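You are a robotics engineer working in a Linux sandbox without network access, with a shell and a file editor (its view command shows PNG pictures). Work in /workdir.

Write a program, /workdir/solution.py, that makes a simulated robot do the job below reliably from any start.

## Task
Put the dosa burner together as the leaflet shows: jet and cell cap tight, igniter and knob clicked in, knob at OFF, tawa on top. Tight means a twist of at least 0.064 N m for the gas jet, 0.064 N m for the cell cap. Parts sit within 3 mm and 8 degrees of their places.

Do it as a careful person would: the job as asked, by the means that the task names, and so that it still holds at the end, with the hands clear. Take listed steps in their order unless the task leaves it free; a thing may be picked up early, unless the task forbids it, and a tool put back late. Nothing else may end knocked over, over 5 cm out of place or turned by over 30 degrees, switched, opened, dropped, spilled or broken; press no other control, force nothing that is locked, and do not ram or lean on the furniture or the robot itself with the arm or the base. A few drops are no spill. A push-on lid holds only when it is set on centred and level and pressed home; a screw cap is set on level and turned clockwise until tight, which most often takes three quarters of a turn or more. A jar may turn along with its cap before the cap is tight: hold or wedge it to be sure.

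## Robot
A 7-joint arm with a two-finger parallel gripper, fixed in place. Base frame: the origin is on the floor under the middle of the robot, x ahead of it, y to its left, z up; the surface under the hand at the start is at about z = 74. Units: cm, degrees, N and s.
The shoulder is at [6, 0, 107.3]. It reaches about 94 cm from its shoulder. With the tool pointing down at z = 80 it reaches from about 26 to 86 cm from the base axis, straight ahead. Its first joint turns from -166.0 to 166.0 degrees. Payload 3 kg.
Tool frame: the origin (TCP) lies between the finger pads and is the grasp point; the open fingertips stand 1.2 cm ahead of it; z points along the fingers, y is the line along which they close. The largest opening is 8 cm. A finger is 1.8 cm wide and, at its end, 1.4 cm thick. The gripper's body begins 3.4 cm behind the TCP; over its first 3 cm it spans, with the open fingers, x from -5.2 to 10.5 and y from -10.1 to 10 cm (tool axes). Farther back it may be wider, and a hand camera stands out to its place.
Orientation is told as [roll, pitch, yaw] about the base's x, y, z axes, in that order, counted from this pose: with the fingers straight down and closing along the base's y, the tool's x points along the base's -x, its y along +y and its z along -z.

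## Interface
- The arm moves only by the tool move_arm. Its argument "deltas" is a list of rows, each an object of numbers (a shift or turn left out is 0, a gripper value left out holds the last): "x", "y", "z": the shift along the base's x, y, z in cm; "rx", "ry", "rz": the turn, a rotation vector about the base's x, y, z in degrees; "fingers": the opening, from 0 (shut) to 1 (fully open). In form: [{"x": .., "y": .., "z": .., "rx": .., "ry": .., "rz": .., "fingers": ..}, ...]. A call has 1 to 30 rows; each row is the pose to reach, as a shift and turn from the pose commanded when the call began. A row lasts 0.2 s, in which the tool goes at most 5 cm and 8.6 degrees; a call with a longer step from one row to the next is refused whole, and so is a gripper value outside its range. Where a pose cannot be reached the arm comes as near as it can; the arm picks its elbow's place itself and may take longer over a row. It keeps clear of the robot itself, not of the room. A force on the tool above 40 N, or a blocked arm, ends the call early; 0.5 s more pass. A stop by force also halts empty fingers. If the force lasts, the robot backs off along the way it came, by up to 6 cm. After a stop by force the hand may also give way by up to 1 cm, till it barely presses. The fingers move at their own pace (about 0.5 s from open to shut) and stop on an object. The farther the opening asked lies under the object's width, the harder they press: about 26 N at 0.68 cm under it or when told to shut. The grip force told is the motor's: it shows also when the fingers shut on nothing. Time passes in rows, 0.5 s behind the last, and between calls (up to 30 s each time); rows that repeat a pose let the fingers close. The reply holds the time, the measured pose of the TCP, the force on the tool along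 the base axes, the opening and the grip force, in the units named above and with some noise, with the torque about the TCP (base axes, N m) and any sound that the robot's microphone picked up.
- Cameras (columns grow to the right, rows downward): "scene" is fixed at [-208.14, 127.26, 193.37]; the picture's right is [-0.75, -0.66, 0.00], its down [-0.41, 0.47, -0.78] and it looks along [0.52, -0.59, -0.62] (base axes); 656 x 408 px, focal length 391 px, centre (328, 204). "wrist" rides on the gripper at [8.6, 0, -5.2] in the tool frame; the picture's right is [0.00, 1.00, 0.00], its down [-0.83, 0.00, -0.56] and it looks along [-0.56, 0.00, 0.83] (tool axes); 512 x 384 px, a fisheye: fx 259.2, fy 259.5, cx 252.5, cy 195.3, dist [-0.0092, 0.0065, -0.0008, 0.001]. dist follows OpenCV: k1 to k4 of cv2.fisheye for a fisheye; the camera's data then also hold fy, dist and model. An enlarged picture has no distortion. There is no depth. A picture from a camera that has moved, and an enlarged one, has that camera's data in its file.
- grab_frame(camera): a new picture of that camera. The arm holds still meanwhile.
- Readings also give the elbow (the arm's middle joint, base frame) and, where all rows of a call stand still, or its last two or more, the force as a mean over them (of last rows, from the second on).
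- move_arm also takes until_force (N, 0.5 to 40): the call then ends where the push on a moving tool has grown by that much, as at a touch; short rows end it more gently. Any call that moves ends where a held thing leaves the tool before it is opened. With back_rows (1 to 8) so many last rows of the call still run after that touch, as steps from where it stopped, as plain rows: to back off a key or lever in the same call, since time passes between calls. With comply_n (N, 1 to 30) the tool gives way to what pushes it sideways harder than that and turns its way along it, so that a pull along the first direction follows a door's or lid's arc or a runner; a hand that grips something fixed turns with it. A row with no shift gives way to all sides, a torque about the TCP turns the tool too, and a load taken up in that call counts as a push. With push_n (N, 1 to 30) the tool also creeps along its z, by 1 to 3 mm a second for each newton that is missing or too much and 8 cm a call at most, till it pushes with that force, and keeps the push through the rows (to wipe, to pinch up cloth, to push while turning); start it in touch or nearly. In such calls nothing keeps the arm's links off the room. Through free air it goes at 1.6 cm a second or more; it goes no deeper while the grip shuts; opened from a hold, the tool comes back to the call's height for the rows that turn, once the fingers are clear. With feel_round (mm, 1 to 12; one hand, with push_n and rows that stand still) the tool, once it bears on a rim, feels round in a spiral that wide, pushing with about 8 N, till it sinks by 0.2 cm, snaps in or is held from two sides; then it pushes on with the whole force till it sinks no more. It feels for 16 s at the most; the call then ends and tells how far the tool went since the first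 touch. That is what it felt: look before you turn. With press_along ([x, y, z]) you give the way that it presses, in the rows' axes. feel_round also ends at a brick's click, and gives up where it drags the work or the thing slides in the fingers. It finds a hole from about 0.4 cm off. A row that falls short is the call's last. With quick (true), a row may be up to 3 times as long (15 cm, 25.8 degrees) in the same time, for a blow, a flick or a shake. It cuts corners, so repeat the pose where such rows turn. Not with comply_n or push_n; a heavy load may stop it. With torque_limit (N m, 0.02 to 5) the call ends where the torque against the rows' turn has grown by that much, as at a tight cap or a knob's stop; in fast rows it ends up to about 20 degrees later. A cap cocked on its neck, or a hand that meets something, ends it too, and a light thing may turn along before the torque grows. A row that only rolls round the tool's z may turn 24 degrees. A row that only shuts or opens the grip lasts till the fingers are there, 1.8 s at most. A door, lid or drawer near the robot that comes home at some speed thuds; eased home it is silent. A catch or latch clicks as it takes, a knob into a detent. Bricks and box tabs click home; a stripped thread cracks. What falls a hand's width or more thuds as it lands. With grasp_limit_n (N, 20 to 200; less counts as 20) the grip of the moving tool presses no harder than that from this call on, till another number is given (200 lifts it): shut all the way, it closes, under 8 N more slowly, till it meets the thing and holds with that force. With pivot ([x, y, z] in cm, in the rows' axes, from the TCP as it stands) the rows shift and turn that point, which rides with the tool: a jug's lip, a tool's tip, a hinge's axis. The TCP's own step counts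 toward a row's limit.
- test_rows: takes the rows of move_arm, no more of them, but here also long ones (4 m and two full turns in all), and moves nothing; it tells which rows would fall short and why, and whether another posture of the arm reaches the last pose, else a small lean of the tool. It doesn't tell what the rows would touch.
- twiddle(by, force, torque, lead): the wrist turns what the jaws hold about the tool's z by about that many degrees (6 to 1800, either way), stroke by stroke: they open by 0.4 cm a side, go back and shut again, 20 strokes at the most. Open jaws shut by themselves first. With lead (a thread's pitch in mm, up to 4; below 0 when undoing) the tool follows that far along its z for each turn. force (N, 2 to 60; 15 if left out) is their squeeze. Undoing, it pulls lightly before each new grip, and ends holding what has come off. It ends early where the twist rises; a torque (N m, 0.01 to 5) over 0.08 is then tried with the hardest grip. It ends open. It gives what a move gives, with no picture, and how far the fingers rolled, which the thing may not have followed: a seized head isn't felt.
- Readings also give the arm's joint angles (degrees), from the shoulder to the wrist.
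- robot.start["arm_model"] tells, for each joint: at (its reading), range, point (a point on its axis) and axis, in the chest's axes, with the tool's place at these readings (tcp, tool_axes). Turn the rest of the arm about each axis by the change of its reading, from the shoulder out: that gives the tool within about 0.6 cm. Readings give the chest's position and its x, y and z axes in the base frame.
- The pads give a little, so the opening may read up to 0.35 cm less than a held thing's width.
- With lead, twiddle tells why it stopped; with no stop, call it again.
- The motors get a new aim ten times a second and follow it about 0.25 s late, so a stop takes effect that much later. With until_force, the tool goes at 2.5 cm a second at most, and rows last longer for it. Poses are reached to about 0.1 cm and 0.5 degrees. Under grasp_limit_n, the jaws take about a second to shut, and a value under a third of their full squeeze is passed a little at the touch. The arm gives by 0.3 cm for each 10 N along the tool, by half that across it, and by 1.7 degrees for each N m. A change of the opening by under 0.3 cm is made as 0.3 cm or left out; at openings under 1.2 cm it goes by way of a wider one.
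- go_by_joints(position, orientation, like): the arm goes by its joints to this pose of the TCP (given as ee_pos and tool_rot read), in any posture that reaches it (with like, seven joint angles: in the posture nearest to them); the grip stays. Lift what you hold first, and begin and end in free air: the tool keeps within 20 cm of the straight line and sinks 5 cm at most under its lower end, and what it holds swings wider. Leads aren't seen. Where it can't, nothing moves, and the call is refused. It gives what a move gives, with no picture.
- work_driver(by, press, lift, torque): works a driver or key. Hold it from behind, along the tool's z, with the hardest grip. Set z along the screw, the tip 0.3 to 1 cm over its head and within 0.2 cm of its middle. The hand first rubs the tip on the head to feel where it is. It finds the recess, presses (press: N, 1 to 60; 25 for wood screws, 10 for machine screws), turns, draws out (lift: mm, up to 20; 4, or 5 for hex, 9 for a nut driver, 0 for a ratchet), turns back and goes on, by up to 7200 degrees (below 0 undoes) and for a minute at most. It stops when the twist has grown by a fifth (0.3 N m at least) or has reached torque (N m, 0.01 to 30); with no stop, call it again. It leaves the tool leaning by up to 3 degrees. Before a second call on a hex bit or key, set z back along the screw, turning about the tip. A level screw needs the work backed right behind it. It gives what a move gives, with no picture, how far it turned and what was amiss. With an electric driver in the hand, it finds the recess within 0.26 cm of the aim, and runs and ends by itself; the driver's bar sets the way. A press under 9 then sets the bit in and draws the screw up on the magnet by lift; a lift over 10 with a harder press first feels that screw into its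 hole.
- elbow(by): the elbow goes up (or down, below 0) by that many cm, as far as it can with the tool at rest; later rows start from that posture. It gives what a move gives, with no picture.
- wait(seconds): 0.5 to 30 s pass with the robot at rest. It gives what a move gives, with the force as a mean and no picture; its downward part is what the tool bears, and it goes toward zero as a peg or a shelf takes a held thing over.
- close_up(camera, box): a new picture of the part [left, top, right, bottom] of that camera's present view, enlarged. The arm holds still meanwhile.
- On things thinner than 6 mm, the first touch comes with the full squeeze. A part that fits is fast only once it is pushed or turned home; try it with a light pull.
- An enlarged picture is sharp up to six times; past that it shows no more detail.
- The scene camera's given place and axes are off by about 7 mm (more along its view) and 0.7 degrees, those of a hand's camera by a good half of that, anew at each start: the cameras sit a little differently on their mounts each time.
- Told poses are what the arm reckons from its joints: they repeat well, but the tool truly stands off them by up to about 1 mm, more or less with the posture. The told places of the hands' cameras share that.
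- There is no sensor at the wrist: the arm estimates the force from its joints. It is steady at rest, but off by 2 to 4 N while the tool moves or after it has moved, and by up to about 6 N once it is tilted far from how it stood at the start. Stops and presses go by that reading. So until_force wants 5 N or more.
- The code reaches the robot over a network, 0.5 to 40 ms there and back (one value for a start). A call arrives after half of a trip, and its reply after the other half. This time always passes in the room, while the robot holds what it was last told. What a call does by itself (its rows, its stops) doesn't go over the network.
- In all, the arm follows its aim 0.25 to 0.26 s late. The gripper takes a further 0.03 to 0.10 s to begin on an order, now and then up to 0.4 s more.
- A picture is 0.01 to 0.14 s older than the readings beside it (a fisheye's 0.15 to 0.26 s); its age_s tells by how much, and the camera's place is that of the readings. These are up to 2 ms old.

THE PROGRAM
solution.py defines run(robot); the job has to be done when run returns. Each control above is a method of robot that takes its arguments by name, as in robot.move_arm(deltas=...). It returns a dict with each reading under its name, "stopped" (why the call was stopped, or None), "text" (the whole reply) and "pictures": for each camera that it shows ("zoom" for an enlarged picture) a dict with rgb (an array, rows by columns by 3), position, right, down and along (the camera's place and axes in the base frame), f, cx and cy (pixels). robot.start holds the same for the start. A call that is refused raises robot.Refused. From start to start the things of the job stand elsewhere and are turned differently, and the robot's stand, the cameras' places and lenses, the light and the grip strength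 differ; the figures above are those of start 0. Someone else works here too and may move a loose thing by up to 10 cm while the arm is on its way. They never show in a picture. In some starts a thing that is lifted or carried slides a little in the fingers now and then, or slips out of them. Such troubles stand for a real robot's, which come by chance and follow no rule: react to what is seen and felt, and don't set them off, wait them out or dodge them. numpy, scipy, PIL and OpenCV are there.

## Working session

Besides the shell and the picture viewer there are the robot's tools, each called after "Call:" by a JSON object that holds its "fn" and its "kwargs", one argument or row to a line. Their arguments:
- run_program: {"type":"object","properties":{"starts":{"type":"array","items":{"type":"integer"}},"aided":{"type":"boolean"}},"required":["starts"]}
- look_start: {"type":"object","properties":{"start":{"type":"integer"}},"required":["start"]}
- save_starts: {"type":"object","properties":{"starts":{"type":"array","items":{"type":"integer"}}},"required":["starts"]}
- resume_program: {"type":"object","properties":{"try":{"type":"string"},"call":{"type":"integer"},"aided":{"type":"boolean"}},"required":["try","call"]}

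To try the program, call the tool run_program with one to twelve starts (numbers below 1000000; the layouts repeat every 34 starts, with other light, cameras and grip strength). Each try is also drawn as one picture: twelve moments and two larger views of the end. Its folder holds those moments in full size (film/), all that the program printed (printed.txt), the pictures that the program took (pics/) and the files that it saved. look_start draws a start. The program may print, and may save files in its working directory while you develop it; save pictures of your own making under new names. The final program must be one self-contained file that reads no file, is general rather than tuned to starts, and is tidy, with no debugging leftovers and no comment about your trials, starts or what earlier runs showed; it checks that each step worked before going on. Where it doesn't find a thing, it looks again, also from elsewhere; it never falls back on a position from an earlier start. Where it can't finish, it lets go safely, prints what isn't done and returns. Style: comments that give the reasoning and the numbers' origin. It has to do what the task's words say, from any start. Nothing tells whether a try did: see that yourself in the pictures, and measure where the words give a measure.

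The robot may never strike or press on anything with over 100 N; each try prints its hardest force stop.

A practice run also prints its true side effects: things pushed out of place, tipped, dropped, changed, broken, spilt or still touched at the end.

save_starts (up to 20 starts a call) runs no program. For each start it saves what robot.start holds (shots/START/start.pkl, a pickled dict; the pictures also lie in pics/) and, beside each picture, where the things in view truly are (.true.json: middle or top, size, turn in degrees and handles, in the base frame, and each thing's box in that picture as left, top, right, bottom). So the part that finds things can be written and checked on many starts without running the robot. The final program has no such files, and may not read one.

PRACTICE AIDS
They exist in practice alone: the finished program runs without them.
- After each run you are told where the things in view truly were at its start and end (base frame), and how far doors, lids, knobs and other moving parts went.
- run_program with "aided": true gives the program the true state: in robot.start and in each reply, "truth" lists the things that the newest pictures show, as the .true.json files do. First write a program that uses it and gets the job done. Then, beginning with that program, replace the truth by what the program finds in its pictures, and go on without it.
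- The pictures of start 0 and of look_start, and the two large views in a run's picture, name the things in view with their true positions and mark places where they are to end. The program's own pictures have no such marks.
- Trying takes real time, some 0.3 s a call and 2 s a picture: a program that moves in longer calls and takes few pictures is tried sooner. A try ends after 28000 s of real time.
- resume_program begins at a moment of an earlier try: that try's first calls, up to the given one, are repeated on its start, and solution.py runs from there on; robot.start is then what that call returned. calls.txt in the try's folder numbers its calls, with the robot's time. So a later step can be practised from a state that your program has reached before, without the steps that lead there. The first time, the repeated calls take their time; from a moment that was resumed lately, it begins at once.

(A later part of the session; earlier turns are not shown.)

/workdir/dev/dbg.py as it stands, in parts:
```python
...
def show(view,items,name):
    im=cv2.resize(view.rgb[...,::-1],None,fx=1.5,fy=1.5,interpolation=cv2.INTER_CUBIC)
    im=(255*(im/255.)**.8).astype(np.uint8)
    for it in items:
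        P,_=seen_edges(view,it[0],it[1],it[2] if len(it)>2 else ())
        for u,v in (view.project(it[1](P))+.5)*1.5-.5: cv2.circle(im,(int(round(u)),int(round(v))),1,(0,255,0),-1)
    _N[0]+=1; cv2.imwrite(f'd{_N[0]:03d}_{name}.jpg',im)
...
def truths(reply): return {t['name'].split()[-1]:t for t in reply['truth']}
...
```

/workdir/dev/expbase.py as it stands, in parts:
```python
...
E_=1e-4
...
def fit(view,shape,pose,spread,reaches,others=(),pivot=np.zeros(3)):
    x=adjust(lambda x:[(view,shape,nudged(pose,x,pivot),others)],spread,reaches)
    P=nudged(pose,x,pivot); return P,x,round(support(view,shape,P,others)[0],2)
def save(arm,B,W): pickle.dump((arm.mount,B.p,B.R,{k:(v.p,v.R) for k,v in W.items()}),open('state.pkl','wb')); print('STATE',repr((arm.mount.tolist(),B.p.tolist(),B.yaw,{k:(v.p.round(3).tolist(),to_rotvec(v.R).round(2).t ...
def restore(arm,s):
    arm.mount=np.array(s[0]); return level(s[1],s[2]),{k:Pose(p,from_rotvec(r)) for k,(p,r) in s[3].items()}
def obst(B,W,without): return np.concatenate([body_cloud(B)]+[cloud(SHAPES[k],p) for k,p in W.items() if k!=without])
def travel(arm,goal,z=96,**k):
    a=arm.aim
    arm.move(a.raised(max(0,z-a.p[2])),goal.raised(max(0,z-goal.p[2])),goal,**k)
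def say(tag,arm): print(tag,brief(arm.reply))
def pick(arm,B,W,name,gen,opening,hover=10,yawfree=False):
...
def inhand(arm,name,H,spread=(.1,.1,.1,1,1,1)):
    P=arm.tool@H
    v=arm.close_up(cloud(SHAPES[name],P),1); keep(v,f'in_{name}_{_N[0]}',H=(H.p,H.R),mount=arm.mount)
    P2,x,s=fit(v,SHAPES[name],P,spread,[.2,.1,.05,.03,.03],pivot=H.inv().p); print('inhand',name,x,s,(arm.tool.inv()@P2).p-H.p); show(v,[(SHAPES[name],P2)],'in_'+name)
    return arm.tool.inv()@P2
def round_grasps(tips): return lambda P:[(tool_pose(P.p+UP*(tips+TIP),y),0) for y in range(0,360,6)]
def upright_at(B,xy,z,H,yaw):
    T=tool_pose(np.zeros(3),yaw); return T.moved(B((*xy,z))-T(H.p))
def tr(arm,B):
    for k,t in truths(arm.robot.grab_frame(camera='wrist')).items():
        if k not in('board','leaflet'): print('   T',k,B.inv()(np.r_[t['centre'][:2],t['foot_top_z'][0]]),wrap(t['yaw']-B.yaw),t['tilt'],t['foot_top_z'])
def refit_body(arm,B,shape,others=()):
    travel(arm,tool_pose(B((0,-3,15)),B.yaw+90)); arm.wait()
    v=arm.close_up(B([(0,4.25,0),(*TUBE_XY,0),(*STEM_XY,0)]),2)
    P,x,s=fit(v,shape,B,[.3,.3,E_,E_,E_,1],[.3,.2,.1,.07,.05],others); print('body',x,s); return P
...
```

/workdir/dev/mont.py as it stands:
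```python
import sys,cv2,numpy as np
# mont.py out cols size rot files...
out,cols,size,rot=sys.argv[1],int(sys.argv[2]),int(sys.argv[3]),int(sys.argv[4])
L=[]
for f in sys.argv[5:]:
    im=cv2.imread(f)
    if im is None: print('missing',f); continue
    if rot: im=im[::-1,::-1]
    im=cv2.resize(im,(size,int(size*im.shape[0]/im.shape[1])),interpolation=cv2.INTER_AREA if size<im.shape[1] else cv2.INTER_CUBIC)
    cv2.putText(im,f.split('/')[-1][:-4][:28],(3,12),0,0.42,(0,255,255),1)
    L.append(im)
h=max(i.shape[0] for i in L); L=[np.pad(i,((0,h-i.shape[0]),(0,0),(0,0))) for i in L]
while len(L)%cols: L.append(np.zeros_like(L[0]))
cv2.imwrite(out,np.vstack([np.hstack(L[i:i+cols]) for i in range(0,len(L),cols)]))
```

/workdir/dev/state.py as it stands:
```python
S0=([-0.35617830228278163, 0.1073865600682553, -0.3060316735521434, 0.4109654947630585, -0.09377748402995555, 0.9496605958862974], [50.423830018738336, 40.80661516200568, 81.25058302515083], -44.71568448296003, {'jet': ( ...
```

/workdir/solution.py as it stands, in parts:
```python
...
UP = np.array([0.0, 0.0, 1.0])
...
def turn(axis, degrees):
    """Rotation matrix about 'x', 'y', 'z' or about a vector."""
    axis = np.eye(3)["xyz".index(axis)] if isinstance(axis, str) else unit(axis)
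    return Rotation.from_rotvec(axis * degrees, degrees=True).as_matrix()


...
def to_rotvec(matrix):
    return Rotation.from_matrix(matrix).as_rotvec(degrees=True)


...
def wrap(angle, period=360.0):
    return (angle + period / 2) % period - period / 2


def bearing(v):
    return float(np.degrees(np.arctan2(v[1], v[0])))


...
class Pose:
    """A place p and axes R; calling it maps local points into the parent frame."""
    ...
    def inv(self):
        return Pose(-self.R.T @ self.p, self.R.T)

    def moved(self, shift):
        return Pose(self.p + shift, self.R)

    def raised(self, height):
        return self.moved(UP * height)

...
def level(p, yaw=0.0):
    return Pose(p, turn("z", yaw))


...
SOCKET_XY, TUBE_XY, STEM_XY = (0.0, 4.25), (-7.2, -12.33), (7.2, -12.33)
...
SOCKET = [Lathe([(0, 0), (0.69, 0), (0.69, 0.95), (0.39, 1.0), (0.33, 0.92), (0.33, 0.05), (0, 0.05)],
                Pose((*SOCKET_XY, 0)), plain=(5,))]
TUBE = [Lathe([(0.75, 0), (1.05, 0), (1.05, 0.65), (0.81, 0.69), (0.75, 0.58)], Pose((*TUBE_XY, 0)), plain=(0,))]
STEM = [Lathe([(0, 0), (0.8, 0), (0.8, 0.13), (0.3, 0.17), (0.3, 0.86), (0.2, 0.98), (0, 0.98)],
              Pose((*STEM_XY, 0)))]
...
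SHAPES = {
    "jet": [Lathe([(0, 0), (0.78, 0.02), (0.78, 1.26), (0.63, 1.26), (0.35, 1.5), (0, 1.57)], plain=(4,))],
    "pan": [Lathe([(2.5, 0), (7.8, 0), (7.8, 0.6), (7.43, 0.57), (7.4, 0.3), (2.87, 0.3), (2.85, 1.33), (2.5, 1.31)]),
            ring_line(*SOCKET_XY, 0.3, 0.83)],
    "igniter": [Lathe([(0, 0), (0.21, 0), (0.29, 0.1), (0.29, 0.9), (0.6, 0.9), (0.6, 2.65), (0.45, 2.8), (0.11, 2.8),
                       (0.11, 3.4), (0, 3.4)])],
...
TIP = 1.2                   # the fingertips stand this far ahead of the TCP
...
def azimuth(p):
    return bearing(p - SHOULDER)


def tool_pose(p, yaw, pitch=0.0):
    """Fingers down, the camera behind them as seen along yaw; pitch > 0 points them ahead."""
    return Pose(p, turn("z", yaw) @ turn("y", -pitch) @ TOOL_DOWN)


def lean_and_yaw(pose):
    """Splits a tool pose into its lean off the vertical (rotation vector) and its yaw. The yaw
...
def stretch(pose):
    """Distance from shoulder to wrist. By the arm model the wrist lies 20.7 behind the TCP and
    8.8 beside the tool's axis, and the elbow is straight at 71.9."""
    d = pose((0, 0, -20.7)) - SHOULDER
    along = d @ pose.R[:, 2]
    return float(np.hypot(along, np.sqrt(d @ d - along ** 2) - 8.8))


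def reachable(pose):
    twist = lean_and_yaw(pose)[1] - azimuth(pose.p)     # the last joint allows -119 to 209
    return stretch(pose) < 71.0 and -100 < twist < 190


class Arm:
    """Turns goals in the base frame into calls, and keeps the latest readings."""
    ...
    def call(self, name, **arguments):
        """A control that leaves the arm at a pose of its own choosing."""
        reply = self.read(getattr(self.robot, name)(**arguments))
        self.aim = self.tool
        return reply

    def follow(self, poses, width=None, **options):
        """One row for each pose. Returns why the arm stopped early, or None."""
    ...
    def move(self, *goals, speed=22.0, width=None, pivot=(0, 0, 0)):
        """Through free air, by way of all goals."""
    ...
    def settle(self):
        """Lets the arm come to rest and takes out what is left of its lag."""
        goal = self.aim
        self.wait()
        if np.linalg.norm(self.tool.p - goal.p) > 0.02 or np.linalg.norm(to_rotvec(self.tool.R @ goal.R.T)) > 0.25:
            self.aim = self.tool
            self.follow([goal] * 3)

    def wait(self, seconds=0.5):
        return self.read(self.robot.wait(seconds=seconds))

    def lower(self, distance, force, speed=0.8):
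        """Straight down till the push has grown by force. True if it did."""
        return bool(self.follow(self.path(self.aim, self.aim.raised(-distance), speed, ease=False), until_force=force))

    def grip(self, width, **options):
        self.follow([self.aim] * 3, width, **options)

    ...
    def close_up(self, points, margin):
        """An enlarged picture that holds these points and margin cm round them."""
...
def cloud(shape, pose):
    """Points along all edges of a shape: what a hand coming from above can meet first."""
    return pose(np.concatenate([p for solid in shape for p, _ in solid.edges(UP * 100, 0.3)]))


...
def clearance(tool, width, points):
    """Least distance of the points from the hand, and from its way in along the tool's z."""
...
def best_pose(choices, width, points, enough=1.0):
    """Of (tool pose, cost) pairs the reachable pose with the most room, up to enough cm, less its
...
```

Call:
{"fn": "resume_program", "kwargs": {
  "try": "014_start0",
  "call": 72,
  "aided": true
}}

```text
start 0: the program crashed; ended at 271 s after 40 calls; force stops 0; side effects: none; picture: runs/015_start0/film.png
truly, at the start (base frame, cm): steel burner body middle [49.6, 39.7, 78.7], turned -45.0 degrees; drip pan middle [14.9, 59.9, 75.7], turned -131.0 degrees; burner cup middle [38.5, 57.0, 76.3], turned -46.0 degrees; flame ring middle [32.4, 51.0, 75.8], turned -46.0 degrees; burner top middle [29.7, 43.3, 75.7], turned 43.0 degrees; round pan stand middle [33.2, 73.1, 78.0], turned -46.0 degrees; igniter cell middle [74.2, 8.6, 77.5], turned -40.0 degrees; black iron tawa middle [71.5, 20.2, 77.4], turned -130.0 degrees; gas jet middle [29.1, 55.0, 75.7], turned -41.0 degrees; spark igniter middle [44.4, 67.2,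 75.6], turned 65.0 degrees; gas knob middle [68.9, 3.3, 76.2], turned -40.0 degrees; cell cap middle [56.6, 14.9, 75.9], turned -40.0 degrees; parts board middle [71.1, 19.7, 75.1], turned -40.0 degrees
truly, at the end (base frame, cm): steel burner body middle [49.5, 39.7, 78.7], turned -45.0 degrees; drip pan middle [50.5, 40.7, 81.9], turned -45.0 degrees; burner cup middle [38.5, 57.0, 76.3], turned -46.0 degrees; flame ring middle [32.4, 51.0, 75.8], turned -46.0 degrees; burner top middle [29.7, 43.3, 75.7], turned 43.0 degrees; round pan stand middle [33.2, 73.1, 78.0], turned -46.0 degrees; black iron tawa middle [71.5, 20.2, 77.4], turned -130.0 degrees; spark igniter middle [42.1, 31.8, 81.8], turned -44.0 degrees; parts board middle [71.1, 19.7, 75.1], turned -40.0 degrees; parts board middle [30.1, 63.1, 75.1], turned -46.0 degrees
houlder); short by 2.3 cm and 0.0 degrees; no clear posture reaches the last pose from here; it does with the tool turned by [-6.0, -6.0, -12.0] degrees about the base axes)
46 62 would fall short: row 2, 3 (row 2: joint 5 at its end (1 is at the shoulder); short by 0.1 cm and 3.0 degrees; no clear posture reaches the last pose from here; it does with the tool turned by [-5.0, -5.0, -13.0] degrees about the base axes)
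58 45 every row is in reach
58 55 every row is in reach
58 62 would fall short: row 3 (row 3: joint 5 at its end (1 is at the shoulder); short by 5.2 cm and 0.0 degrees; no clear posture reaches the last pose from here; it does with the tool turned by [-5.0, -5.0, -13.0] degrees about the base axes)
room -0.3721926576160657
at time: 234.9 | ee_pos: [44.25, 67.13, 76.32] | tool_rot: [0.0, 0.1, 64.3] | contact_force: [-0.5, -0.1, -0.9] | mean force: [-0.39, -0.12, -0.46] | moment: [0.07, -0.26, 0.24] | width: 2.38 | finger_force: 0.0
grip time: 236.3 | ee_pos: [44.25, 67.13, 76.32] | tool_rot: [0.0, 0.1, 64.3] | contact_force: [-0.5, -0.1, -0.9] | mean force: [-0.54, -0.09, -0.86] | moment: [0.07, -0.26, 0.24] | width: 1.08 | finger_force: 26.2
inhand igniter [-0.048 -0.03   0.075  0.256  0.256  0.241] 0.7 [ 0.046  0.042 -0.079]
inhand igniter [-0.064 -0.029  0.059  0.278  0.136  0.319] 0.67 [ 0.064  0.04  -0.062]
True
low time: 247.0 | ee_pos: [41.8, 32.06, 82.49] | tool_rot: [0.2, 0.2, 45.5] | contact_force: [-0.9, 0.5, 1.1] | moment: [-0.23, -0.07, 0.09] | width: 1.08 | finger_force: 25.4 | stopped in row 12: the force on the tool changed by as much as was asked; the commanded pose now lies on the row's line, as far along as the tool got
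axis [  0.029 -12.274   0.519]
lying [ 0.129 -0.23  -0.     0.    -0.    -4.162] 0.41
lying [ 0.038 -0.032 -0.    -0.     0.     4.707] 0.66
room 0.27737292971832517
Traceback (most recent call last):
  File "solution.py", line 677, in run
    arm.move(G.raised(6)); arm.move(G.raised(1),speed=8); arm.move(G,speed=2); arm.settle(); say('at',arm); H=arm.tool.inv()@L
                                                          ~~~~~~~~^^^^^^^^^^^
  File "solution.py", line 487, in move
    raise Trouble(f"the arm stopped on its way: {why}")
<run_path>.Trouble: the arm stopped on its way: out of reach
```

```bash
cd /workdir && cut -c1-260 runs/015_start0/printed.txt | head -16; python3 dev/mont.py dev/m.png 5 380 0 runs/015_start0/d*.jpg; tail -25 runs/015_start0/calls.txt | tr '\n' ';'
```

```text
[-0.077  0.073  0.    -0.     0.    -0.711] 0.72
36 45 every row is in reach
36 55 would fall short: row 2, 3 (row 2: joint 4 at its end (1 is at the shoulder); short by 1.1 cm and 30.0 degrees; no clear posture reaches the last pose from here; it does with the tool turned by [-6.0, -6.0, -12.0] degrees about the base axes)
36 62 would fall short: row 2, 3 (row 2: joint 5, 7 at its end (1 is at the shoulder); short by 0.4 cm and 9.0 degrees; no clear posture reaches the last pose from here; it does with the tool turned by [-5.0, -5.0, -13.0] degrees about the base axes)
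39 45 every row is in reach
39 55 would fall short: row 3 (row 3: joint 5 at its end (1 is at the shoulder); short by 5.1 cm and 0.0 degrees; no clear posture reaches the last pose from here; it does with the tool turned by [-6.0, -6.0, -12.0] degrees about the base axes)
39 62 would fall short: row 2, 3 (row 2: joint 5 at its end (1 is at the shoulder); short by 0.2 cm and 6.0 degrees; no clear posture reaches the last pose from here; it does with the tool turned by [-5.0, -5.0, -13.0] degrees about the base axes)
42 45 every row is in reach
42 55 would fall short: row 3 (row 3: joint 5 at its end (1 is at the shoulder); short by 3.9 cm and 0.0 degrees; no clear posture reaches the last pose from here; it does with the tool turned by [-6.0, -6.0, -12.0] degrees about the base axes)
42 62 would fall short: row 2, 3 (row 2: joint 5 at its end (1 is at the shoulder); short by 0.2 cm and 4.0 degrees; no clear posture reaches the last pose from here; it does with the tool turned by [-5.0, -5.0, -13.0] degrees about the base axes)
46 45 every row is in reach
46 55 would fall short: row 3 (row 3: joint 5 at its end (1 is at the shoulder); short by 2.3 cm and 0.0 degrees; no clear posture reaches the last pose from here; it does with the tool turned by [-6.0, -6.0, -12.0] degrees about the base axes)
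46 62 would fall short: row 2, 3 (row 2: joint 5 at its end (1 is at the shoulder); short by 0.1 cm and 3.0 degrees; no clear posture reaches the last pose from here; it does with the tool turned by [-5.0, -5.0, -13.0] degrees about the base axes)
58 45 every row is in reach
58 55 every row is in reach
58 62 would fall short: row 3 (row 3: joint 5 at its end (1 is at the shoulder); short by 5.2 cm and 0.0 degrees; no clear posture reaches the last pose from here; it does with the tool turned by [-5.0, -5.0, -13.0] degrees about the base axes)
88 229.8 s test_rows;89 229.8 s test_rows;90 231.4 s move_arm;91 232.7 s move_arm;92 233.8 s wait;93 234.9 s move_arm;94 236.3 s move_arm;95 237.3 s wait;96 237.3 s close_up;97 241.9 s move_arm;98 243.0 s wait;99 244.1 s move_arm;100 244.1 s close_up;101 247.0 s move_arm;102 248.1 s wait;103 249.4 s move_arm;104 251.2 s move_arm;105 252.2 s wait;106 252.2 s close_up;107 257.8 s wait;108 257.8 s close_up;109 263.4 s wait;110 268.5 s move_arm;111 270.0 s move_arm;112 270.9 s move_arm;
```

View /workdir/dev/m.png

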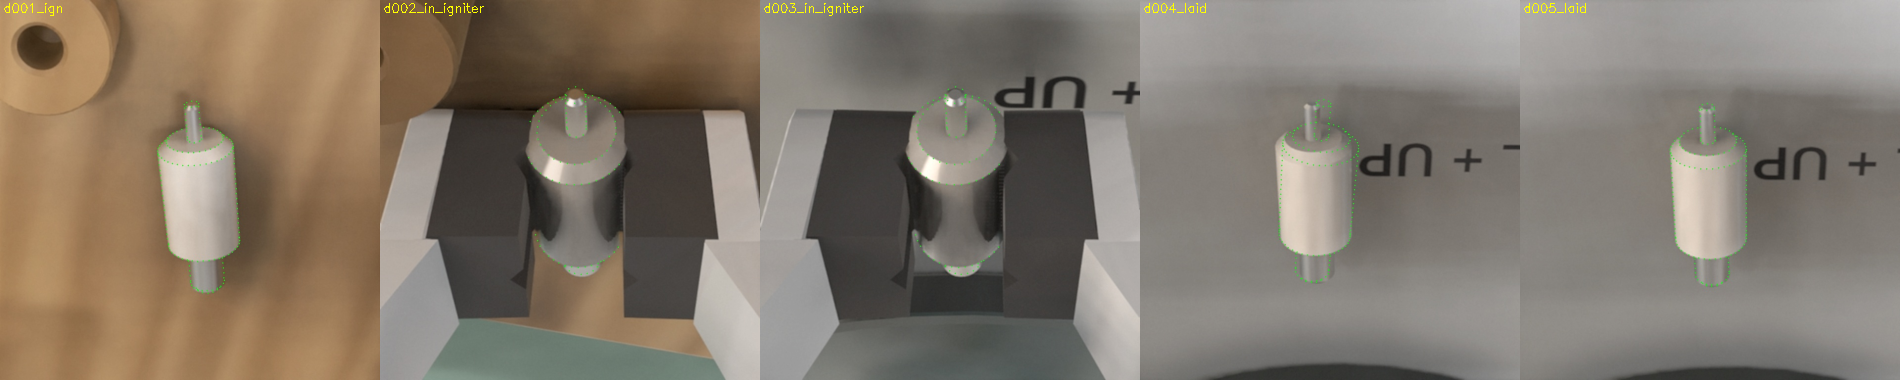

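```bash
cd /workdir && cat > dev/exp6.py <<'EOF'
def lying(c,yaw): return level(c,yaw)@Pose((0,0,0),turn('y',-90))@Pose((0,0,-1.85))
def test(arm,poses):
    a=arm.aim
    rows=[dict(zip(("x","y","z","rx","ry","rz"),map(float,np.r_[p.p-a.p,to_rotvec(p.R@a.R.T)]))) for p in poses]
    return arm.robot.test_rows(deltas=rows)['text'][:90].replace('\n','|')
def run(robot):
    arm=Arm(robot); B,W=restore(arm,S0); yaw=B.yaw+90
    S=SHAPES['igniter']; mid=np.array([0,0,1.85]); L=lying(B((0,-12.3,.6)),yaw).moved([.167,-.26,0])
    v=arm.close_up(L(mid),3); L,x,s=fit(v,S,L,[.4,.4,E_,E_,E_,6],[.3,.2,.1,.05,.03],pivot=mid); print('lying',x,s)
    b=45
    for r in (36,42,50,58):
        for tw in (-30,-15,15,30):
            G=tool_pose(np.r_[6+r*.707,r*.707,82.8],45+tw,b); print(r,tw,test(arm,[tool_pose(G.p+[0,0,8],45),G.raised(6),G,G.raised(10)]))
    for r in (55,65,75):
        for tw in (-90,90,120,150,180):
            G=tool_pose(np.r_[6+r*.707,r*.707,84],45+tw,-b); print(r,tw,round(stretch(G),1),test(arm,[tool_pose(G.p+[0,0,10],45+tw/2),tool_pose(G.p+[0,0,10],45+tw),G.raised(10),G]))
    T=tool_pose(np.zeros(3),bearing(-L.R[:,2]),b); G=T.moved(L((0,0,2.1))-UP*.5-T((.9,0,TIP)))
    print('room',clearance(G,2.4,obst(B,W,'igniter')))
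    arm.move(G.raised(6)); arm.move(G.raised(1),speed=8); arm.move(G,speed=2); arm.settle(); say('at',arm); H=arm.tool.inv()@L; print(arm.reply['joint angles'])
    arm.grip(0); say('grip',arm); arm.wait(); inhand(arm,'igniter',H,(.1,.1,.1,3,3,3))
    arm.move(G.raised(12)); 
    pts=obst(B,W,'igniter'); C=[]
    for y in range(0,360,10):
        G=level(B((*SOCKET_XY,.45)),y)@H.inv(); tw=lean_and_yaw(G)[1]-azimuth(G.p); print(y,round(tw),reachable(G),round(clearance(G,2.0,pts),2))
        if 60<tw<140: C.append((G,0))
    room,G=best_pose(C,2.0,pts,.6); print(room,lean_and_yaw(G))
    arm.move(tool_pose(G.p+UP*10,lean_and_yaw(G)[1]),G.raised(10)); arm.move(G.raised(1),speed=10); arm.settle(); say('hover',arm); print(arm.reply['joint angles']); H2=inhand(arm,'igniter',H,(.1,.1,.1,3,3,3))
    show(arm.close_up(B((*SOCKET_XY,2)),2.5),[(SOCKET,B),(S,arm.tool@H)],'over')
    print(arm.lower(1.1,5,.3)); say('low',arm); arm.wait(); print('foot',B.inv()((arm.tool@H).p))
    arm.grip(2.0); arm.move(arm.aim.raised(3),speed=4); arm.wait(); show(arm.close_up(B((*SOCKET_XY,2)),2.5),[(SOCKET,B)],'stood'); tr(arm,B)
    arm.move(arm.aim.raised(6)); G=tool_pose(B((*SOCKET_XY,2.9+TIP)),yaw)
    arm.move(G.raised(6),width=.6); arm.move(G.raised(1.6),speed=8); arm.settle();  show(arm.close_up(B((*SOCKET_XY,2)),2.5),[(SOCKET,B)],'above')
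    print(arm.lower(1.8,5,.4)); say('low',arm); arm.wait(); print('shoulder',B.inv()(arm.tool((0,0,TIP))))
    arm.follow([arm.aim]*10,push_n=28); say('push',arm); print('shoulder',B.inv()(arm.tool((0,0,TIP))))
    arm.move(arm.aim.raised(5),speed=6); arm.wait(); show(arm.close_up(B((*SOCKET_XY,2)),2.5),[(SOCKET,B),(S,B.moved(B.R@[0,4.25,.1]))],'done'); tr(arm,B)
EOF
cat dev/src/*.py dev/dbg.py dev/expbase.py dev/state.py dev/exp6.py > solution.py
```

```text
(no output)
```

Call:
{"fn": "resume_program", "kwargs": {
  "try": "015_start0",
  "call": 107,
  "aided": true
}}

```text
start 0: the program ran to its end; ended at 314 s after 70 calls; force stops 0; side effects: none; picture: runs/016_start0/film.png
truly, at the start (base frame, cm): steel burner body middle [49.6, 39.7, 78.7], turned -45.0 degrees; drip pan middle [14.9, 59.9, 75.7], turned -131.0 degrees; burner cup middle [38.5, 57.0, 76.3], turned -46.0 degrees; flame ring middle [32.4, 51.0, 75.8], turned -46.0 degrees; burner top middle [29.7, 43.3, 75.7], turned 43.0 degrees; round pan stand middle [33.2, 73.1, 78.0], turned -46.0 degrees; igniter cell middle [74.2, 8.6, 77.5], turned -40.0 degrees; black iron tawa middle [71.5, 20.2, 77.4], turned -130.0 degrees; gas jet middle [29.1, 55.0, 75.7], turned -41.0 degrees; spark igniter middle [44.4, 67.2, 75.6], turned 65.0 degrees; gas knob middle [68.9, 3.3, 76.2], turned -40.0 degrees; cell cap middle [56.6, 14.9, 75.9], turned -40.0 degrees; parts board middle [71.1, 19.7, 75.1], turned -40.0 degrees
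truly, at the end (base frame, cm): steel burner body middle [49.5, 39.7, 78.7], turned -45.0 degrees; drip pan middle [50.4, 40.7, 81.9], turned -45.0 degrees; burner cup middle [38.5, 57.0, 76.3], turned -46.0 degrees; flame ring middle [32.4, 51.0, 75.8], turned -46.0 degrees; burner top middle [29.7, 43.3, 75.7], turned 43.0 degrees; round pan stand middle [33.2, 73.1, 78.0], turned -46.0 degrees; black iron tawa middle [71.5, 20.2, 77.4], turned -130.0 degrees; gas jet middle [50.5, 40.7, 83.5], turned 115.0 degrees; spark igniter middle [53.5, 43.7, 83.0], turned 77.0 degrees; parts board middle [71.1, 19.7, 75.1], turned -40.0 degrees; parts board middle [30.1, 63.1, 75.1], turned -46.0 degrees; dosa burner leaflet middle [90.8, 49.2, 87.3], turned -42.0 degrees
.4, -0.8, 1.3] | mean force: [-0.24, -0.62, 1.13] | moment: [0.08, 0.03, 0.34] | width: 1.08 | finger_force: 25.9
[96.7, 75.3, -65.9, 80.2, 23.8, 77.7, -73.3]
inhand igniter [ 0.002  0.012  0.019  3.051 -1.187  0.11 ] 0.43 [-0.09  -0.094 -0.063]
False
low time: 287.3 | ee_pos: [53.07, 44.75, 83.87] | tool_rot: [-0.2, 45.2, 110.2] | contact_force: [0.5, 1.1, -0.1] | moment: [-0.09, -0.05, 0.09] | width: 1.08 | finger_force: 25.8
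foot [-0.029  4.245  0.371]
   T body [ 0.122 -1.436 -7.251] -0.28431551703997116 0 [74.0, 83.5]
   T pan [ 0.058 -0.093 -0.051] -0.28431551703997116 0 [81.2, 82.6]
   T cup [-19.867   3.118  -6.251] -1.2843155170399712 0 [75.0, 77.6]
   T ring [-19.98   -5.438  -6.251] -1.2843155170399712 0 [75.0, 76.7]
   T top [-16.481 -12.809  -6.251] 87.71568448296 0 [75.0, 76.5]
   T stand [-34.961  10.829  -6.251] -1.2843155170399712 0 [75.0, 81.0]
   T cell [39.556 -6.158 -6.251] 4.715684482960029 0 [75.0, 80.0]
   T tawa [29.475  0.186 -6.251] -85.28431551703997 0 [75.0, 79.8]
   T jet [ 0.129 -0.022  1.549] 159.71568448296 0 [82.8, 84.3]
   T igniter [0.15  4.22  0.149] 121.71568448296 0 [81.4, 84.8]
   T knob [ 39.519 -13.653  -6.251] 4.715684482960029 0 [75.0, 77.5]
   T cap [ 22.616 -14.064  -6.251] 4.715684482960029 0 [75.0, 76.8]
True
low time: 307.2 | ee_pos: [53.43, 43.81, 85.42] | tool_rot: [0.1, 0.2, 45.1] | contact_force: [-0.6, 1.2, 1.2] | moment: [-0.08, -0.12, 0.15] | width: 0.59 | finger_force: 0.0 | stopped in row 3: the force on the tool changed by as much as was asked; the commanded pose now lies on the row's line, as far along as the tool got
shoulder [0.014 4.254 2.969]
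push time: 310.7 | ee_pos: [53.49, 43.85, 85.27] | tool_rot: [0.1, -0.2, 45.1] | contact_force: [-5.6, -1.2, 27.6] | mean force: [-4.75, -0.86, 24.31] | moment: [-0.19, -0.02, 0.1] | width: 0.59 | finger_force: 0.1 | heard: snap
shoulder [0.035 4.324 2.819]
   T body [ 0.122 -1.436 -7.251] -0.28431551703997116 0 [74.0, 83.5]
   T pan [ 0.058 -0.093 -0.051] -0.28431551703997116 0 [81.2, 82.6]
   T cup [-19.867   3.118  -6.251] -1.2843155170399712 0 [75.0, 77.6]
   T ring [-19.98   -5.438  -6.251] -1.2843155170399712 0 [75.0, 76.7]
   T top [-16.481 -12.809  -6.251] 87.71568448296 0 [75.0, 76.5]
   T stand [-34.961  10.829  -6.251] -1.2843155170399712 0 [75.0, 81.0]
   T tawa [29.475  0.186 -6.251] -85.28431551703997 0 [75.0, 79.8]
   T jet [ 0.129 -0.022  1.549] 159.71568448296 0 [82.8, 84.3]
   T igniter [0.15  4.22  0.049] 121.71568448296 0 [81.3, 84.7]
```

```bash
cd /workdir && cut -c1-200 runs/016_start0/printed.txt | head -76 | awk '/^[0-9]+ -?[0-9]+ (True|False)/{printf "%s; ",$0; next}{print}'; python3 dev/mont.py dev/m.png 3 480 0 runs/016_start0/d*.jpg; tail -35 runs/016_start0/calls.txt | tr '\n' ';'
```

```text
lying [ 0.023 -0.001 -0.    -0.     0.     0.506] 0.66
36 -30 would fall short: row 2, 3, 4 (row 2: joint 4, 6 at its end (1 is at the shoulder); short 
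36 -15 would fall short: row 2, 3, 4 (row 2: the arm would meet the robot's body; short by 0.4 cm
36 15 every row is in reach
36 30 every row is in reach
42 -30 would fall short: row 4 (row 4: the arm would meet the robot's body; short by 1.9 cm and 0
42 -15 every row is in reach
42 15 every row is in reach
42 30 every row is in reach
50 -30 every row is in reach
50 -15 every row is in reach
50 15 every row is in reach
50 30 every row is in reach
58 -30 every row is in reach
58 -15 every row is in reach
58 15 every row is in reach
58 30 every row is in reach
55 -90 48.8 every row is in reach
55 90 48.8 every row is in reach
55 120 41.8 every row is in reach
55 150 37.8 every row is in reach
55 180 37.2 every row is in reach
65 -90 58.4 every row is in reach
65 90 58.4 every row is in reach
65 120 51.4 every row is in reach
65 150 47.3 every row is in reach
65 180 46.6 every row is in reach
75 -90 68.1 every row is in reach
75 90 68.1 every row is in reach
75 120 61.1 every row is in reach
75 150 57.0 every row is in reach
75 180 56.1 every row is in reach
room 0.24163333478971083
at time: 268.6 | ee_pos: [41.68, 31.5, 82.8] | tool_rot: [0.0, -45.1, 45.6] | contact_force: [0.3, 0.4, 0.7] | mean force: [0.32, 0.48, 0.7] | moment: [-0.25, -0.33, 0.02] | width: 2.38 | finger_force
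[123.1, 47.4, -67.6, 147.1, 149.8, 38.4, -112.4]
grip time: 269.9 | ee_pos: [41.68, 31.48, 82.87] | tool_rot: [0.0, -45.1, 46.0] | contact_force: [-0.8, 1.2, -0.5] | mean force: [-0.56, 0.96, -0.3] | moment: [-0.17, -0.51, -0.08] | width: 1.08 | fin
inhand igniter [-0.04  -0.037  0.009 -0.407  0.465  0.082] 0.4 [ 0.057  0.007 -0.035]
0 -42 True 0.59; 10 -32 False 0.61; 20 -22 False 0.62; 30 -13 False 0.6; 40 -3 False 0.62; 50 7 False 0.61; 60 17 False 0.61; 70 27 False 0.62; 80 37 True 0.6; 90 47 True 0.6; 100 56 True 0.3; 110 66 True 0.03; 120 76 True -0.09; 130 86 True -0.12; 140 96 True -0.12; 150 106 True -0.07; 160 116 True -0.21; 170 126 True -0.35; 180 137 True -0.19; 190 147 True -0.09; 200 157 True 0.0; 210 167 True 0.19; 220 177 True 0.32; 230 187 True 0.36; 240 197 False 0.2; 250 208 False 0.02; 260 218 False -0.1; 270 -132 False -0.15; 280 -122 False -0.32; 290 -112 False -0.25; 300 -102 False -0.07; 310 -92 True -0.07; 320 -82 True -0.04; 330 -72 True -0.06; 340 -62 True -0.03; 350 -52 True 0.28; 0.03242966976843609 (array([-42.141, -15.497,   0.   ]), 109.92156780220446)
hover time: 282.8 | ee_pos: [53.15, 44.69, 85.0] | tool_rot: [-0.2, 45.2, 110.2] | contact_force: [-0.4, -0.8, 1.3] | mean force: [-0.24, -0.62, 1.13] | moment: [0.08, 0.03, 0.34] | width: 1.08 | fing
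[96.7, 75.3, -65.9, 80.2, 23.8, 77.7, -73.3]
143 266.4 s move_arm;144 267.4 s wait;145 268.6 s move_arm;146 269.9 s move_arm;147 270.9 s wait;148 271.0 s close_up;149 272.4 s move_arm;150 276.9 s move_arm;151 278.9 s move_arm;152 280.6 s move_arm;153 281.6 s wait;154 282.8 s move_arm;155 282.8 s close_up;156 282.9 s close_up;157 287.3 s move_arm;158 288.3 s wait;159 289.6 s move_arm;160 291.2 s move_arm;161 292.2 s wait;162 292.2 s close_up;163 292.3 s grab_frame;164 293.3 s move_arm;165 297.6 s move_arm;166 298.9 s move_arm;167 300.0 s wait;168 301.1 s move_arm;169 301.1 s close_up;170 305.7 s move_arm;171 307.2 s move_arm;172 308.2 s wait;173 310.7 s move_arm;174 312.5 s move_arm;175 313.5 s wait;176 313.5 s close_up;177 313.6 s grab_frame;
```

View /workdir/dev/m.png

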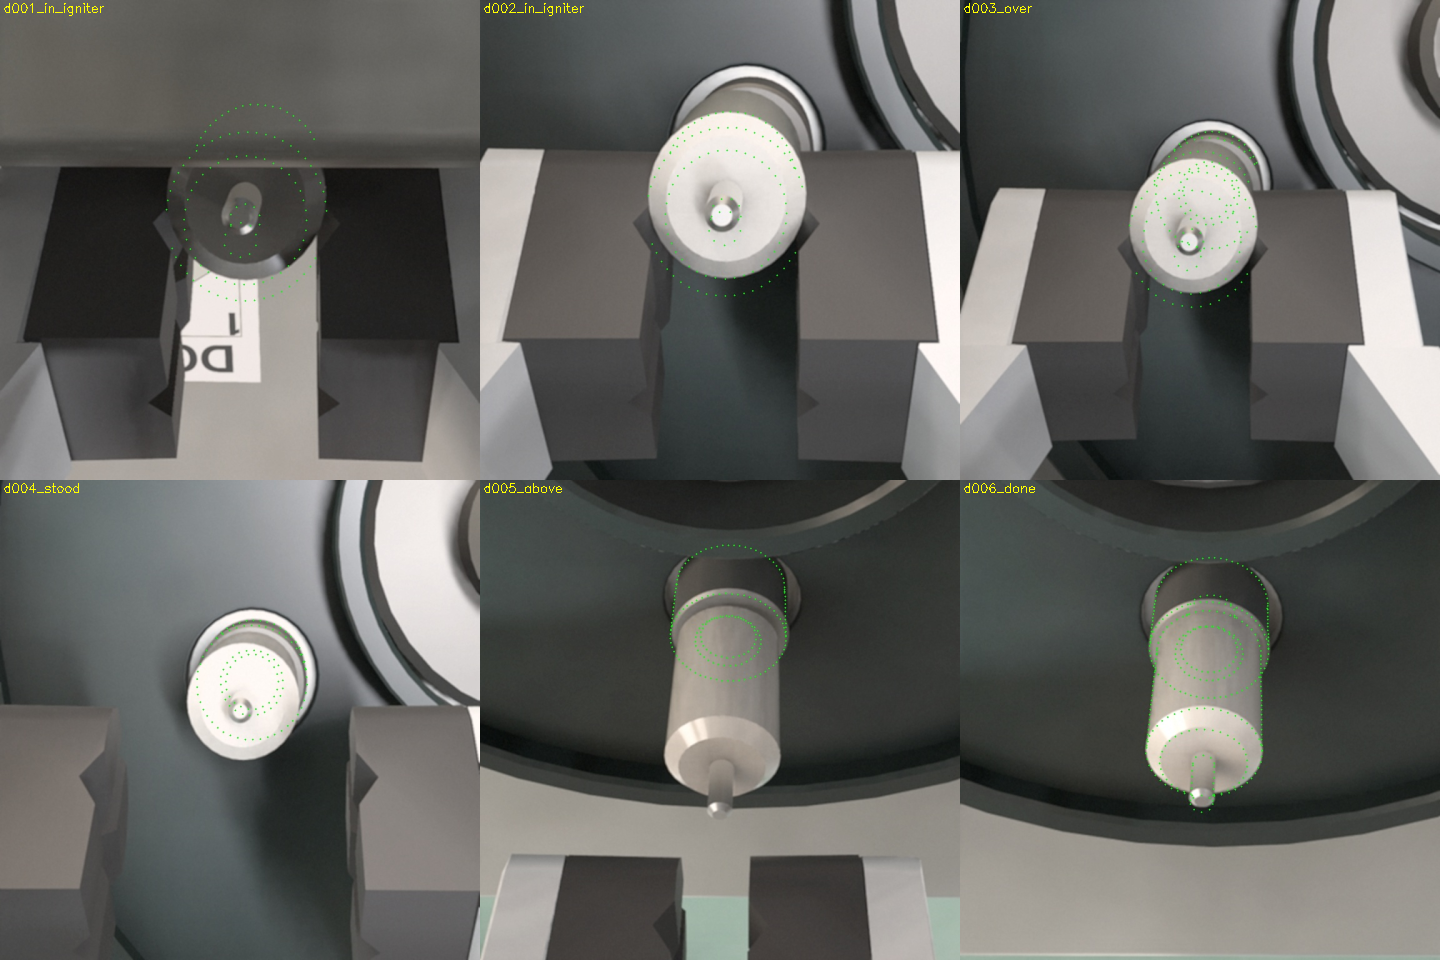

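```bash
cd /workdir && cat > dev/exp7.py <<'EOF'
def place(arm,B,W,name,H,G,above,over=.4):
    travel(arm,G.raised(above),z=97); arm.settle(); say('hover',arm); inhand(arm,name,H)
    print(arm.lower(above+over,5,0.6)); say('low',arm); arm.wait(); print('foot',B.inv()((arm.tool@H).p)); W[name]=arm.tool@H
def after(arm,B,W,name,opening,up=8):
    arm.grip(opening); arm.move(arm.aim.raised(up),speed=10); arm.wait()
    v=arm.close_up(cloud(SHAPES[name],W[name]),1); show(v,[(SHAPES[name],W[name])],name+'_done')
    t=truths(arm.robot.grab_frame(camera='wrist')).get(name); print('   T',t and (B.inv()(np.r_[t['centre'][:2],t['foot_top_z'][0]]),wrap(t['yaw']-B.yaw),t['tilt'],t['foot_top_z']))
def run(robot):
    arm=Arm(robot); B,W=restore(arm,S0); yaw=B.yaw+90
    W['igniter']=level(B((*SOCKET_XY,.05)))
    arm.move(arm.aim.raised(6)); print(arm.reply['joint angles']); arm.call('elbow',by=30); print(arm.reply['joint angles'])
    B=refit_body(arm,B,TUBE+STEM+SHAPES['pan'])
    for name,tips,opening,seat,above in (('cup',1.4,7.2,.56,2.9),('ring',.65,7.2,2.45,1.2),('top',.45,5.6,3.6,1.2)):
        H=pick(arm,B,W,name,round_grasps(tips),opening)
        place(arm,B,W,name,H,upright_at(B,(0,0),seat,H,yaw),above); after(arm,B,W,name,opening)
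    H=pick(arm,B,W,'cell',round_grasps(3.4),2.6)
    place(arm,B,W,'cell',H,upright_at(B,TUBE_XY,-2.5,H,yaw),3.7,0); after(arm,B,W,'cell',2.4)
    arm.grip(0); G=tool_pose(B((*TUBE_XY,TIP)),yaw); arm.move(G.raised(3)); print(arm.lower(2.2,5,.6)); say('low',arm); arm.wait(); print('celltop',B.inv()(arm.tool((0,0,TIP))))
    arm.follow([arm.aim]*10,push_n=15); say('push',arm); print('celltop',B.inv()(arm.tool((0,0,TIP))))
    arm.move(arm.aim.raised(8)); W['cell']=level(B((*TUBE_XY,-3.8))); after(arm,B,W,'cell',4,1)
    save(arm,B,W)
    H=pick(arm,B,W,'cap',round_grasps(.4),4)
    place(arm,B,W,'cap',H,upright_at(B,TUBE_XY,.2,H,yaw),1.4)
    for i in range(4):
        arm.call('twiddle',by=360,force=15,torque=0.08,lead=2.0); say('tw',arm); print('foot',B.inv()((arm.tool@H).p))
        if arm.reply['stopped']: break
    arm.call('twiddle',by=30,force=15,torque=0.1,lead=2.0); say('tw',arm); W['cap']=arm.tool@H
    after(arm,B,W,'cap',4)
    save(arm,B,W)
EOF
cat dev/src/*.py dev/dbg.py dev/expbase.py dev/state.py dev/exp7.py > solution.py
```

```text
(no output)
```

Call:
{"fn": "resume_program", "kwargs": {
  "try": "016_start0",
  "call": 175,
  "aided": true
}}

```text
start 0: the program crashed; ended at 418 s after 77 calls; force stops 0; side effects: none; picture: runs/017_start0/film.png
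truly, at the start (base frame, cm): steel burner body middle [49.6, 39.7, 78.7], turned -45.0 degrees; drip pan middle [14.9, 59.9, 75.7], turned -131.0 degrees; burner cup middle [38.5, 57.0, 76.3], turned -46.0 degrees; flame ring middle [32.4, 51.0, 75.8], turned -46.0 degrees; burner top middle [29.7, 43.3, 75.7], turned 43.0 degrees; round pan stand middle [33.2, 73.1, 78.0], turned -46.0 degrees; igniter cell middle [74.2, 8.6, 77.5], turned -40.0 degrees; black iron tawa middle [71.5, 20.2, 77.4], turned -130.0 degrees; gas jet middle [29.1, 55.0, 75.7], turned -41.0 degrees; spark igniter middle [44.4, 67.2, 75.6], turned 65.0 degrees; gas knob middle [68.9, 3.3, 76.2], turned -40.0 degrees; cell cap middle [56.6, 14.9, 75.9], turned -40.0 degrees; parts board middle [71.1, 19.7, 75.1], turned -40.0 degrees
truly, at the end (base frame, cm): steel burner body middle [49.5, 39.7, 78.7], turned -45.0 degrees; drip pan middle [50.5, 40.7, 81.9], turned -45.0 degrees; round pan stand middle [33.2, 73.1, 78.0], turned -46.0 degrees; igniter cell middle [77.3, 5.0, 75.3], turned -109.0 degrees; black iron tawa middle [71.5, 20.2, 77.4], turned -130.0 degrees; gas knob middle [68.9, 3.3, 76.2], turned -40.0 degrees; cell cap middle [56.6, 14.9, 75.9], turned -40.0 degrees; parts board middle [71.1, 19.7, 75.1], turned -40.0 degrees; dosa burner leaflet middle [90.8, 49.2, 87.3], turned -42.0 degrees
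: [29.62, 43.42, 76.69] | tool_rot: [-0.2, -0.1, -12.0] | contact_force: [0.1, 0.3, 2.8] | mean force: [0.37, 0.18, 3.44] | moment: [-0.25, -0.12, 0.2] | width: 4.09 | finger_force: 26.0
hover time: 396.1 | ee_pos: [50.28, 40.91, 87.77] | tool_rot: [0.2, 0.3, 45.5] | contact_force: [-0.5, 0.8, -0.3] | mean force: [-0.24, 0.87, -0.92] | moment: [-0.1, -0.13, 0.14] | width: 4.09 | finger_force: 25.8
inhand top [-0.034 -0.     0.018  0.341  0.32  -0.006] 0.72 [ 0.024  0.038 -0.017]
True
low time: 399.4 | ee_pos: [50.33, 40.88, 86.64] | tool_rot: [0.2, 0.3, 45.5] | contact_force: [0.2, 1.4, 0.8] | moment: [-0.28, -0.14, 0.36] | width: 4.09 | finger_force: 25.9 | stopped in row 13: the force on the tool changed by as much as was asked; the commanded pose now lies on the row's line, as far along as the tool got
foot [-0.01  -0.015  3.709]
   T (array([0.047, 0.003, 3.549]), 145.57528990957542, 0, [84.8, 86.3])
cell room 3.0 yaw (array([ 0., -0.,  0.]), 6.0)
cell fit [ 0.058  0.186 -0.     0.    -0.    -0.   ] 0.71
at time: 414.4 | ee_pos: [74.25, 8.81, 79.59] | tool_rot: [0.0, -0.1, 6.0] | contact_force: [-0.4, 0.6, 1.0] | mean force: [-0.38, 0.63, 0.99] | moment: [-0.13, -0.18, 0.11] | width: 2.62 | finger_force: 0.0
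grip time: 415.8 | ee_pos: [74.25, 8.82, 79.59] | tool_rot: [0.0, -0.1, 6.0] | contact_force: [-0.3, 0.4, 0.7] | mean force: [-0.3, 0.47, 0.75] | moment: [-0.09, -0.18, 0.09] | width: 1.33 | finger_force: 25.7
Traceback (most recent call last):
  File "solution.py", line 670, in run
    place(arm,B,W,'cell',H,upright_at(B,TUBE_XY,-2.5,H,yaw),3.7,0); after(arm,B,W,'cell',2.4)
    ~~~~~^^^^^^^^^^^^^^^^^^^^^^^^^^^^^^^^^^^^^^^^^^^^^^^^^^^^^^^^^
  File "solution.py", line 655, in place
    travel(arm,G.raised(above),z=97); arm.settle(); say('hover',arm); inhand(arm,name,H)
    ~~~~~~^^^^^^^^^^^^^^^^^^^^^^^^^^
  File "solution.py", line 622, in travel
    arm.move(a.raised(max(0,z-a.p[2])),goal.raised(max(0,z-goal.p[2])),goal,**k)
    ~~~~~~~~^^^^^^^^^^^^^^^^^^^^^^^^^^^^^^^^^^^^^^^^^^^^^^^^^^^^^^^^^^^^^^^^^^^^
  File "solution.py", line 487, in move
    raise Trouble(f"the arm stopped on its way: {why}")
<run_path>.Trouble: the arm stopped on its way: stopped in row 5: the held thing left the tool; the commanded pose is now the measured one
```

```bash
cd /workdir && cut -c1-230 runs/017_start0/printed.txt | head -26 | sed 's/contact_force[^|]*|//'; python3 dev/mont.py dev/m.png 5 380 0 runs/017_start0/d*.jpg; tail -12 runs/017_start0/calls.txt | tr '\n' ';'
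```

```text
[100.1, 53.9, -73.2, 100.3, 55.2, 70.4, -33.6]
[58.2, 25.2, -17.2, 103.8, 9.4, 52.4, -8.3]
body [-0.059  0.024 -0.     0.    -0.     0.14 ] 0.63
cup room 0.7532735098675419 yaw (array([ 0., -0.,  0.]), -18.000000000000014)
cup fit [-0.051  0.116 -0.     0.     0.    -0.   ] 0.62
at time: 329.5 | ee_pos: [38.46, 57.13, 77.55] | tool_rot: [0.1, 0.0, -18.1] |  mean force: [-0.04, 1.51, 0.5] | moment: [-0.17, 0.02, 0.13] | width: 7.21 | finger_force: 0.2
grip time: 330.8 | ee_pos: [38.47, 57.14, 77.56] | tool_rot: [0.1, 0.0, -18.1] |  mean force: [0.24, 1.9, 0.41] | moment: [-0.19, 0.02, 0.13] | width: 5.74 | finger_force: 26.2
hover time: 338.6 | ee_pos: [50.34, 40.83, 87.29] | tool_rot: [0.2, 0.1, 45.3] |  mean force: [-1.64, 1.19, -1.02] | moment: [-0.07, -0.29, 0.09] | width: 5.74 | finger_force: 26.0
inhand cup [-0.023  0.029  0.005  0.209  0.002 -0.001] 0.62 [-0.011  0.043 -0.005]
True
low time: 343.4 | ee_pos: [50.45, 40.82, 85.15] | tool_rot: [0.2, 0.1, 45.3] |  moment: [-0.22, 0.1, 0.34] | width: 5.71 | finger_force: 25.4 | stopped in row 20: the force on the tool changed by as
foot [-0.025  0.05   1.459]
   T (array([ 0.117, -0.068,  0.549]), 59.57528990957542, 0, [81.8, 84.4])
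ring room 0.5510152580796283 yaw (array([ 0., -0.,  0.]), -36.0)
ring fit [-0.063  0.104  0.     0.    -0.    -0.   ] 0.65
at time: 359.0 | ee_pos: [32.37, 51.05, 76.87] | tool_rot: [-0.1, 0.2, -36.1] |  mean force: [-0.92, 0.72, -0.63] | moment: [-0.26, -0.26, 0.19] | width: 7.21 | finger_force: 0.0
grip time: 360.3 | ee_pos: [32.38, 51.06, 76.87] | tool_rot: [-0.1, 0.2, -36.1] |  mean force: [-1.11, 0.96, -0.6] | moment: [-0.22, -0.31, 0.19] | width: 5.81 | finger_force: 26.3
hover time: 369.2 | ee_pos: [50.45, 40.84, 86.82] | tool_rot: [-0.1, 0.2, 45.4] |  mean force: [-0.34, 0.69, -1.61] | moment: [-0.05, -0.17, 0.2] | width: 5.81 | finger_force: 26.2
inhand ring [ 0.028 -0.074  0.017  0.032  0.058  0.009] 0.72 [ 0.034 -0.069 -0.016]
True
low time: 372.4 | ee_pos: [50.43, 40.87, 85.57] | tool_rot: [-0.1, 0.2, 45.5] |  moment: [-0.13, -0.03, 0.16] | width: 5.81 | finger_force: 26.2 | stopped in row 13: the force on the tool changed by
foot [-0.005  0.016  2.439]
   T (array([ 0.117, -0.068,  2.449]), 80.57528990957542, 0, [83.7, 85.4])
top room -0.20058220034211693 yaw (array([ 0., -0.,  0.]), -12.000000000000028)
top fit [-0.092  0.058  0.    -0.    -0.    -0.   ] 0.71
at time: 387.2 | ee_pos: [29.63, 43.41, 76.69] | tool_rot: [0.0, -0.2, -12.0] |  mean force: [0.78, 0.12, 4.26] | moment: [-0.27, -0.1, 0.15] | width: 5.6 | finger_force: 0.1
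241 404.4 s close_up;242 404.4 s grab_frame;243 408.2 s move_arm;244 409.2 s wait;245 409.3 s close_up;246 410.9 s move_arm;247 412.2 s move_arm;248 413.3 s wait;249 414.4 s move_arm;250 415.8 s move_arm;251 416.8 s wait;252 418.2 s move_arm;
```

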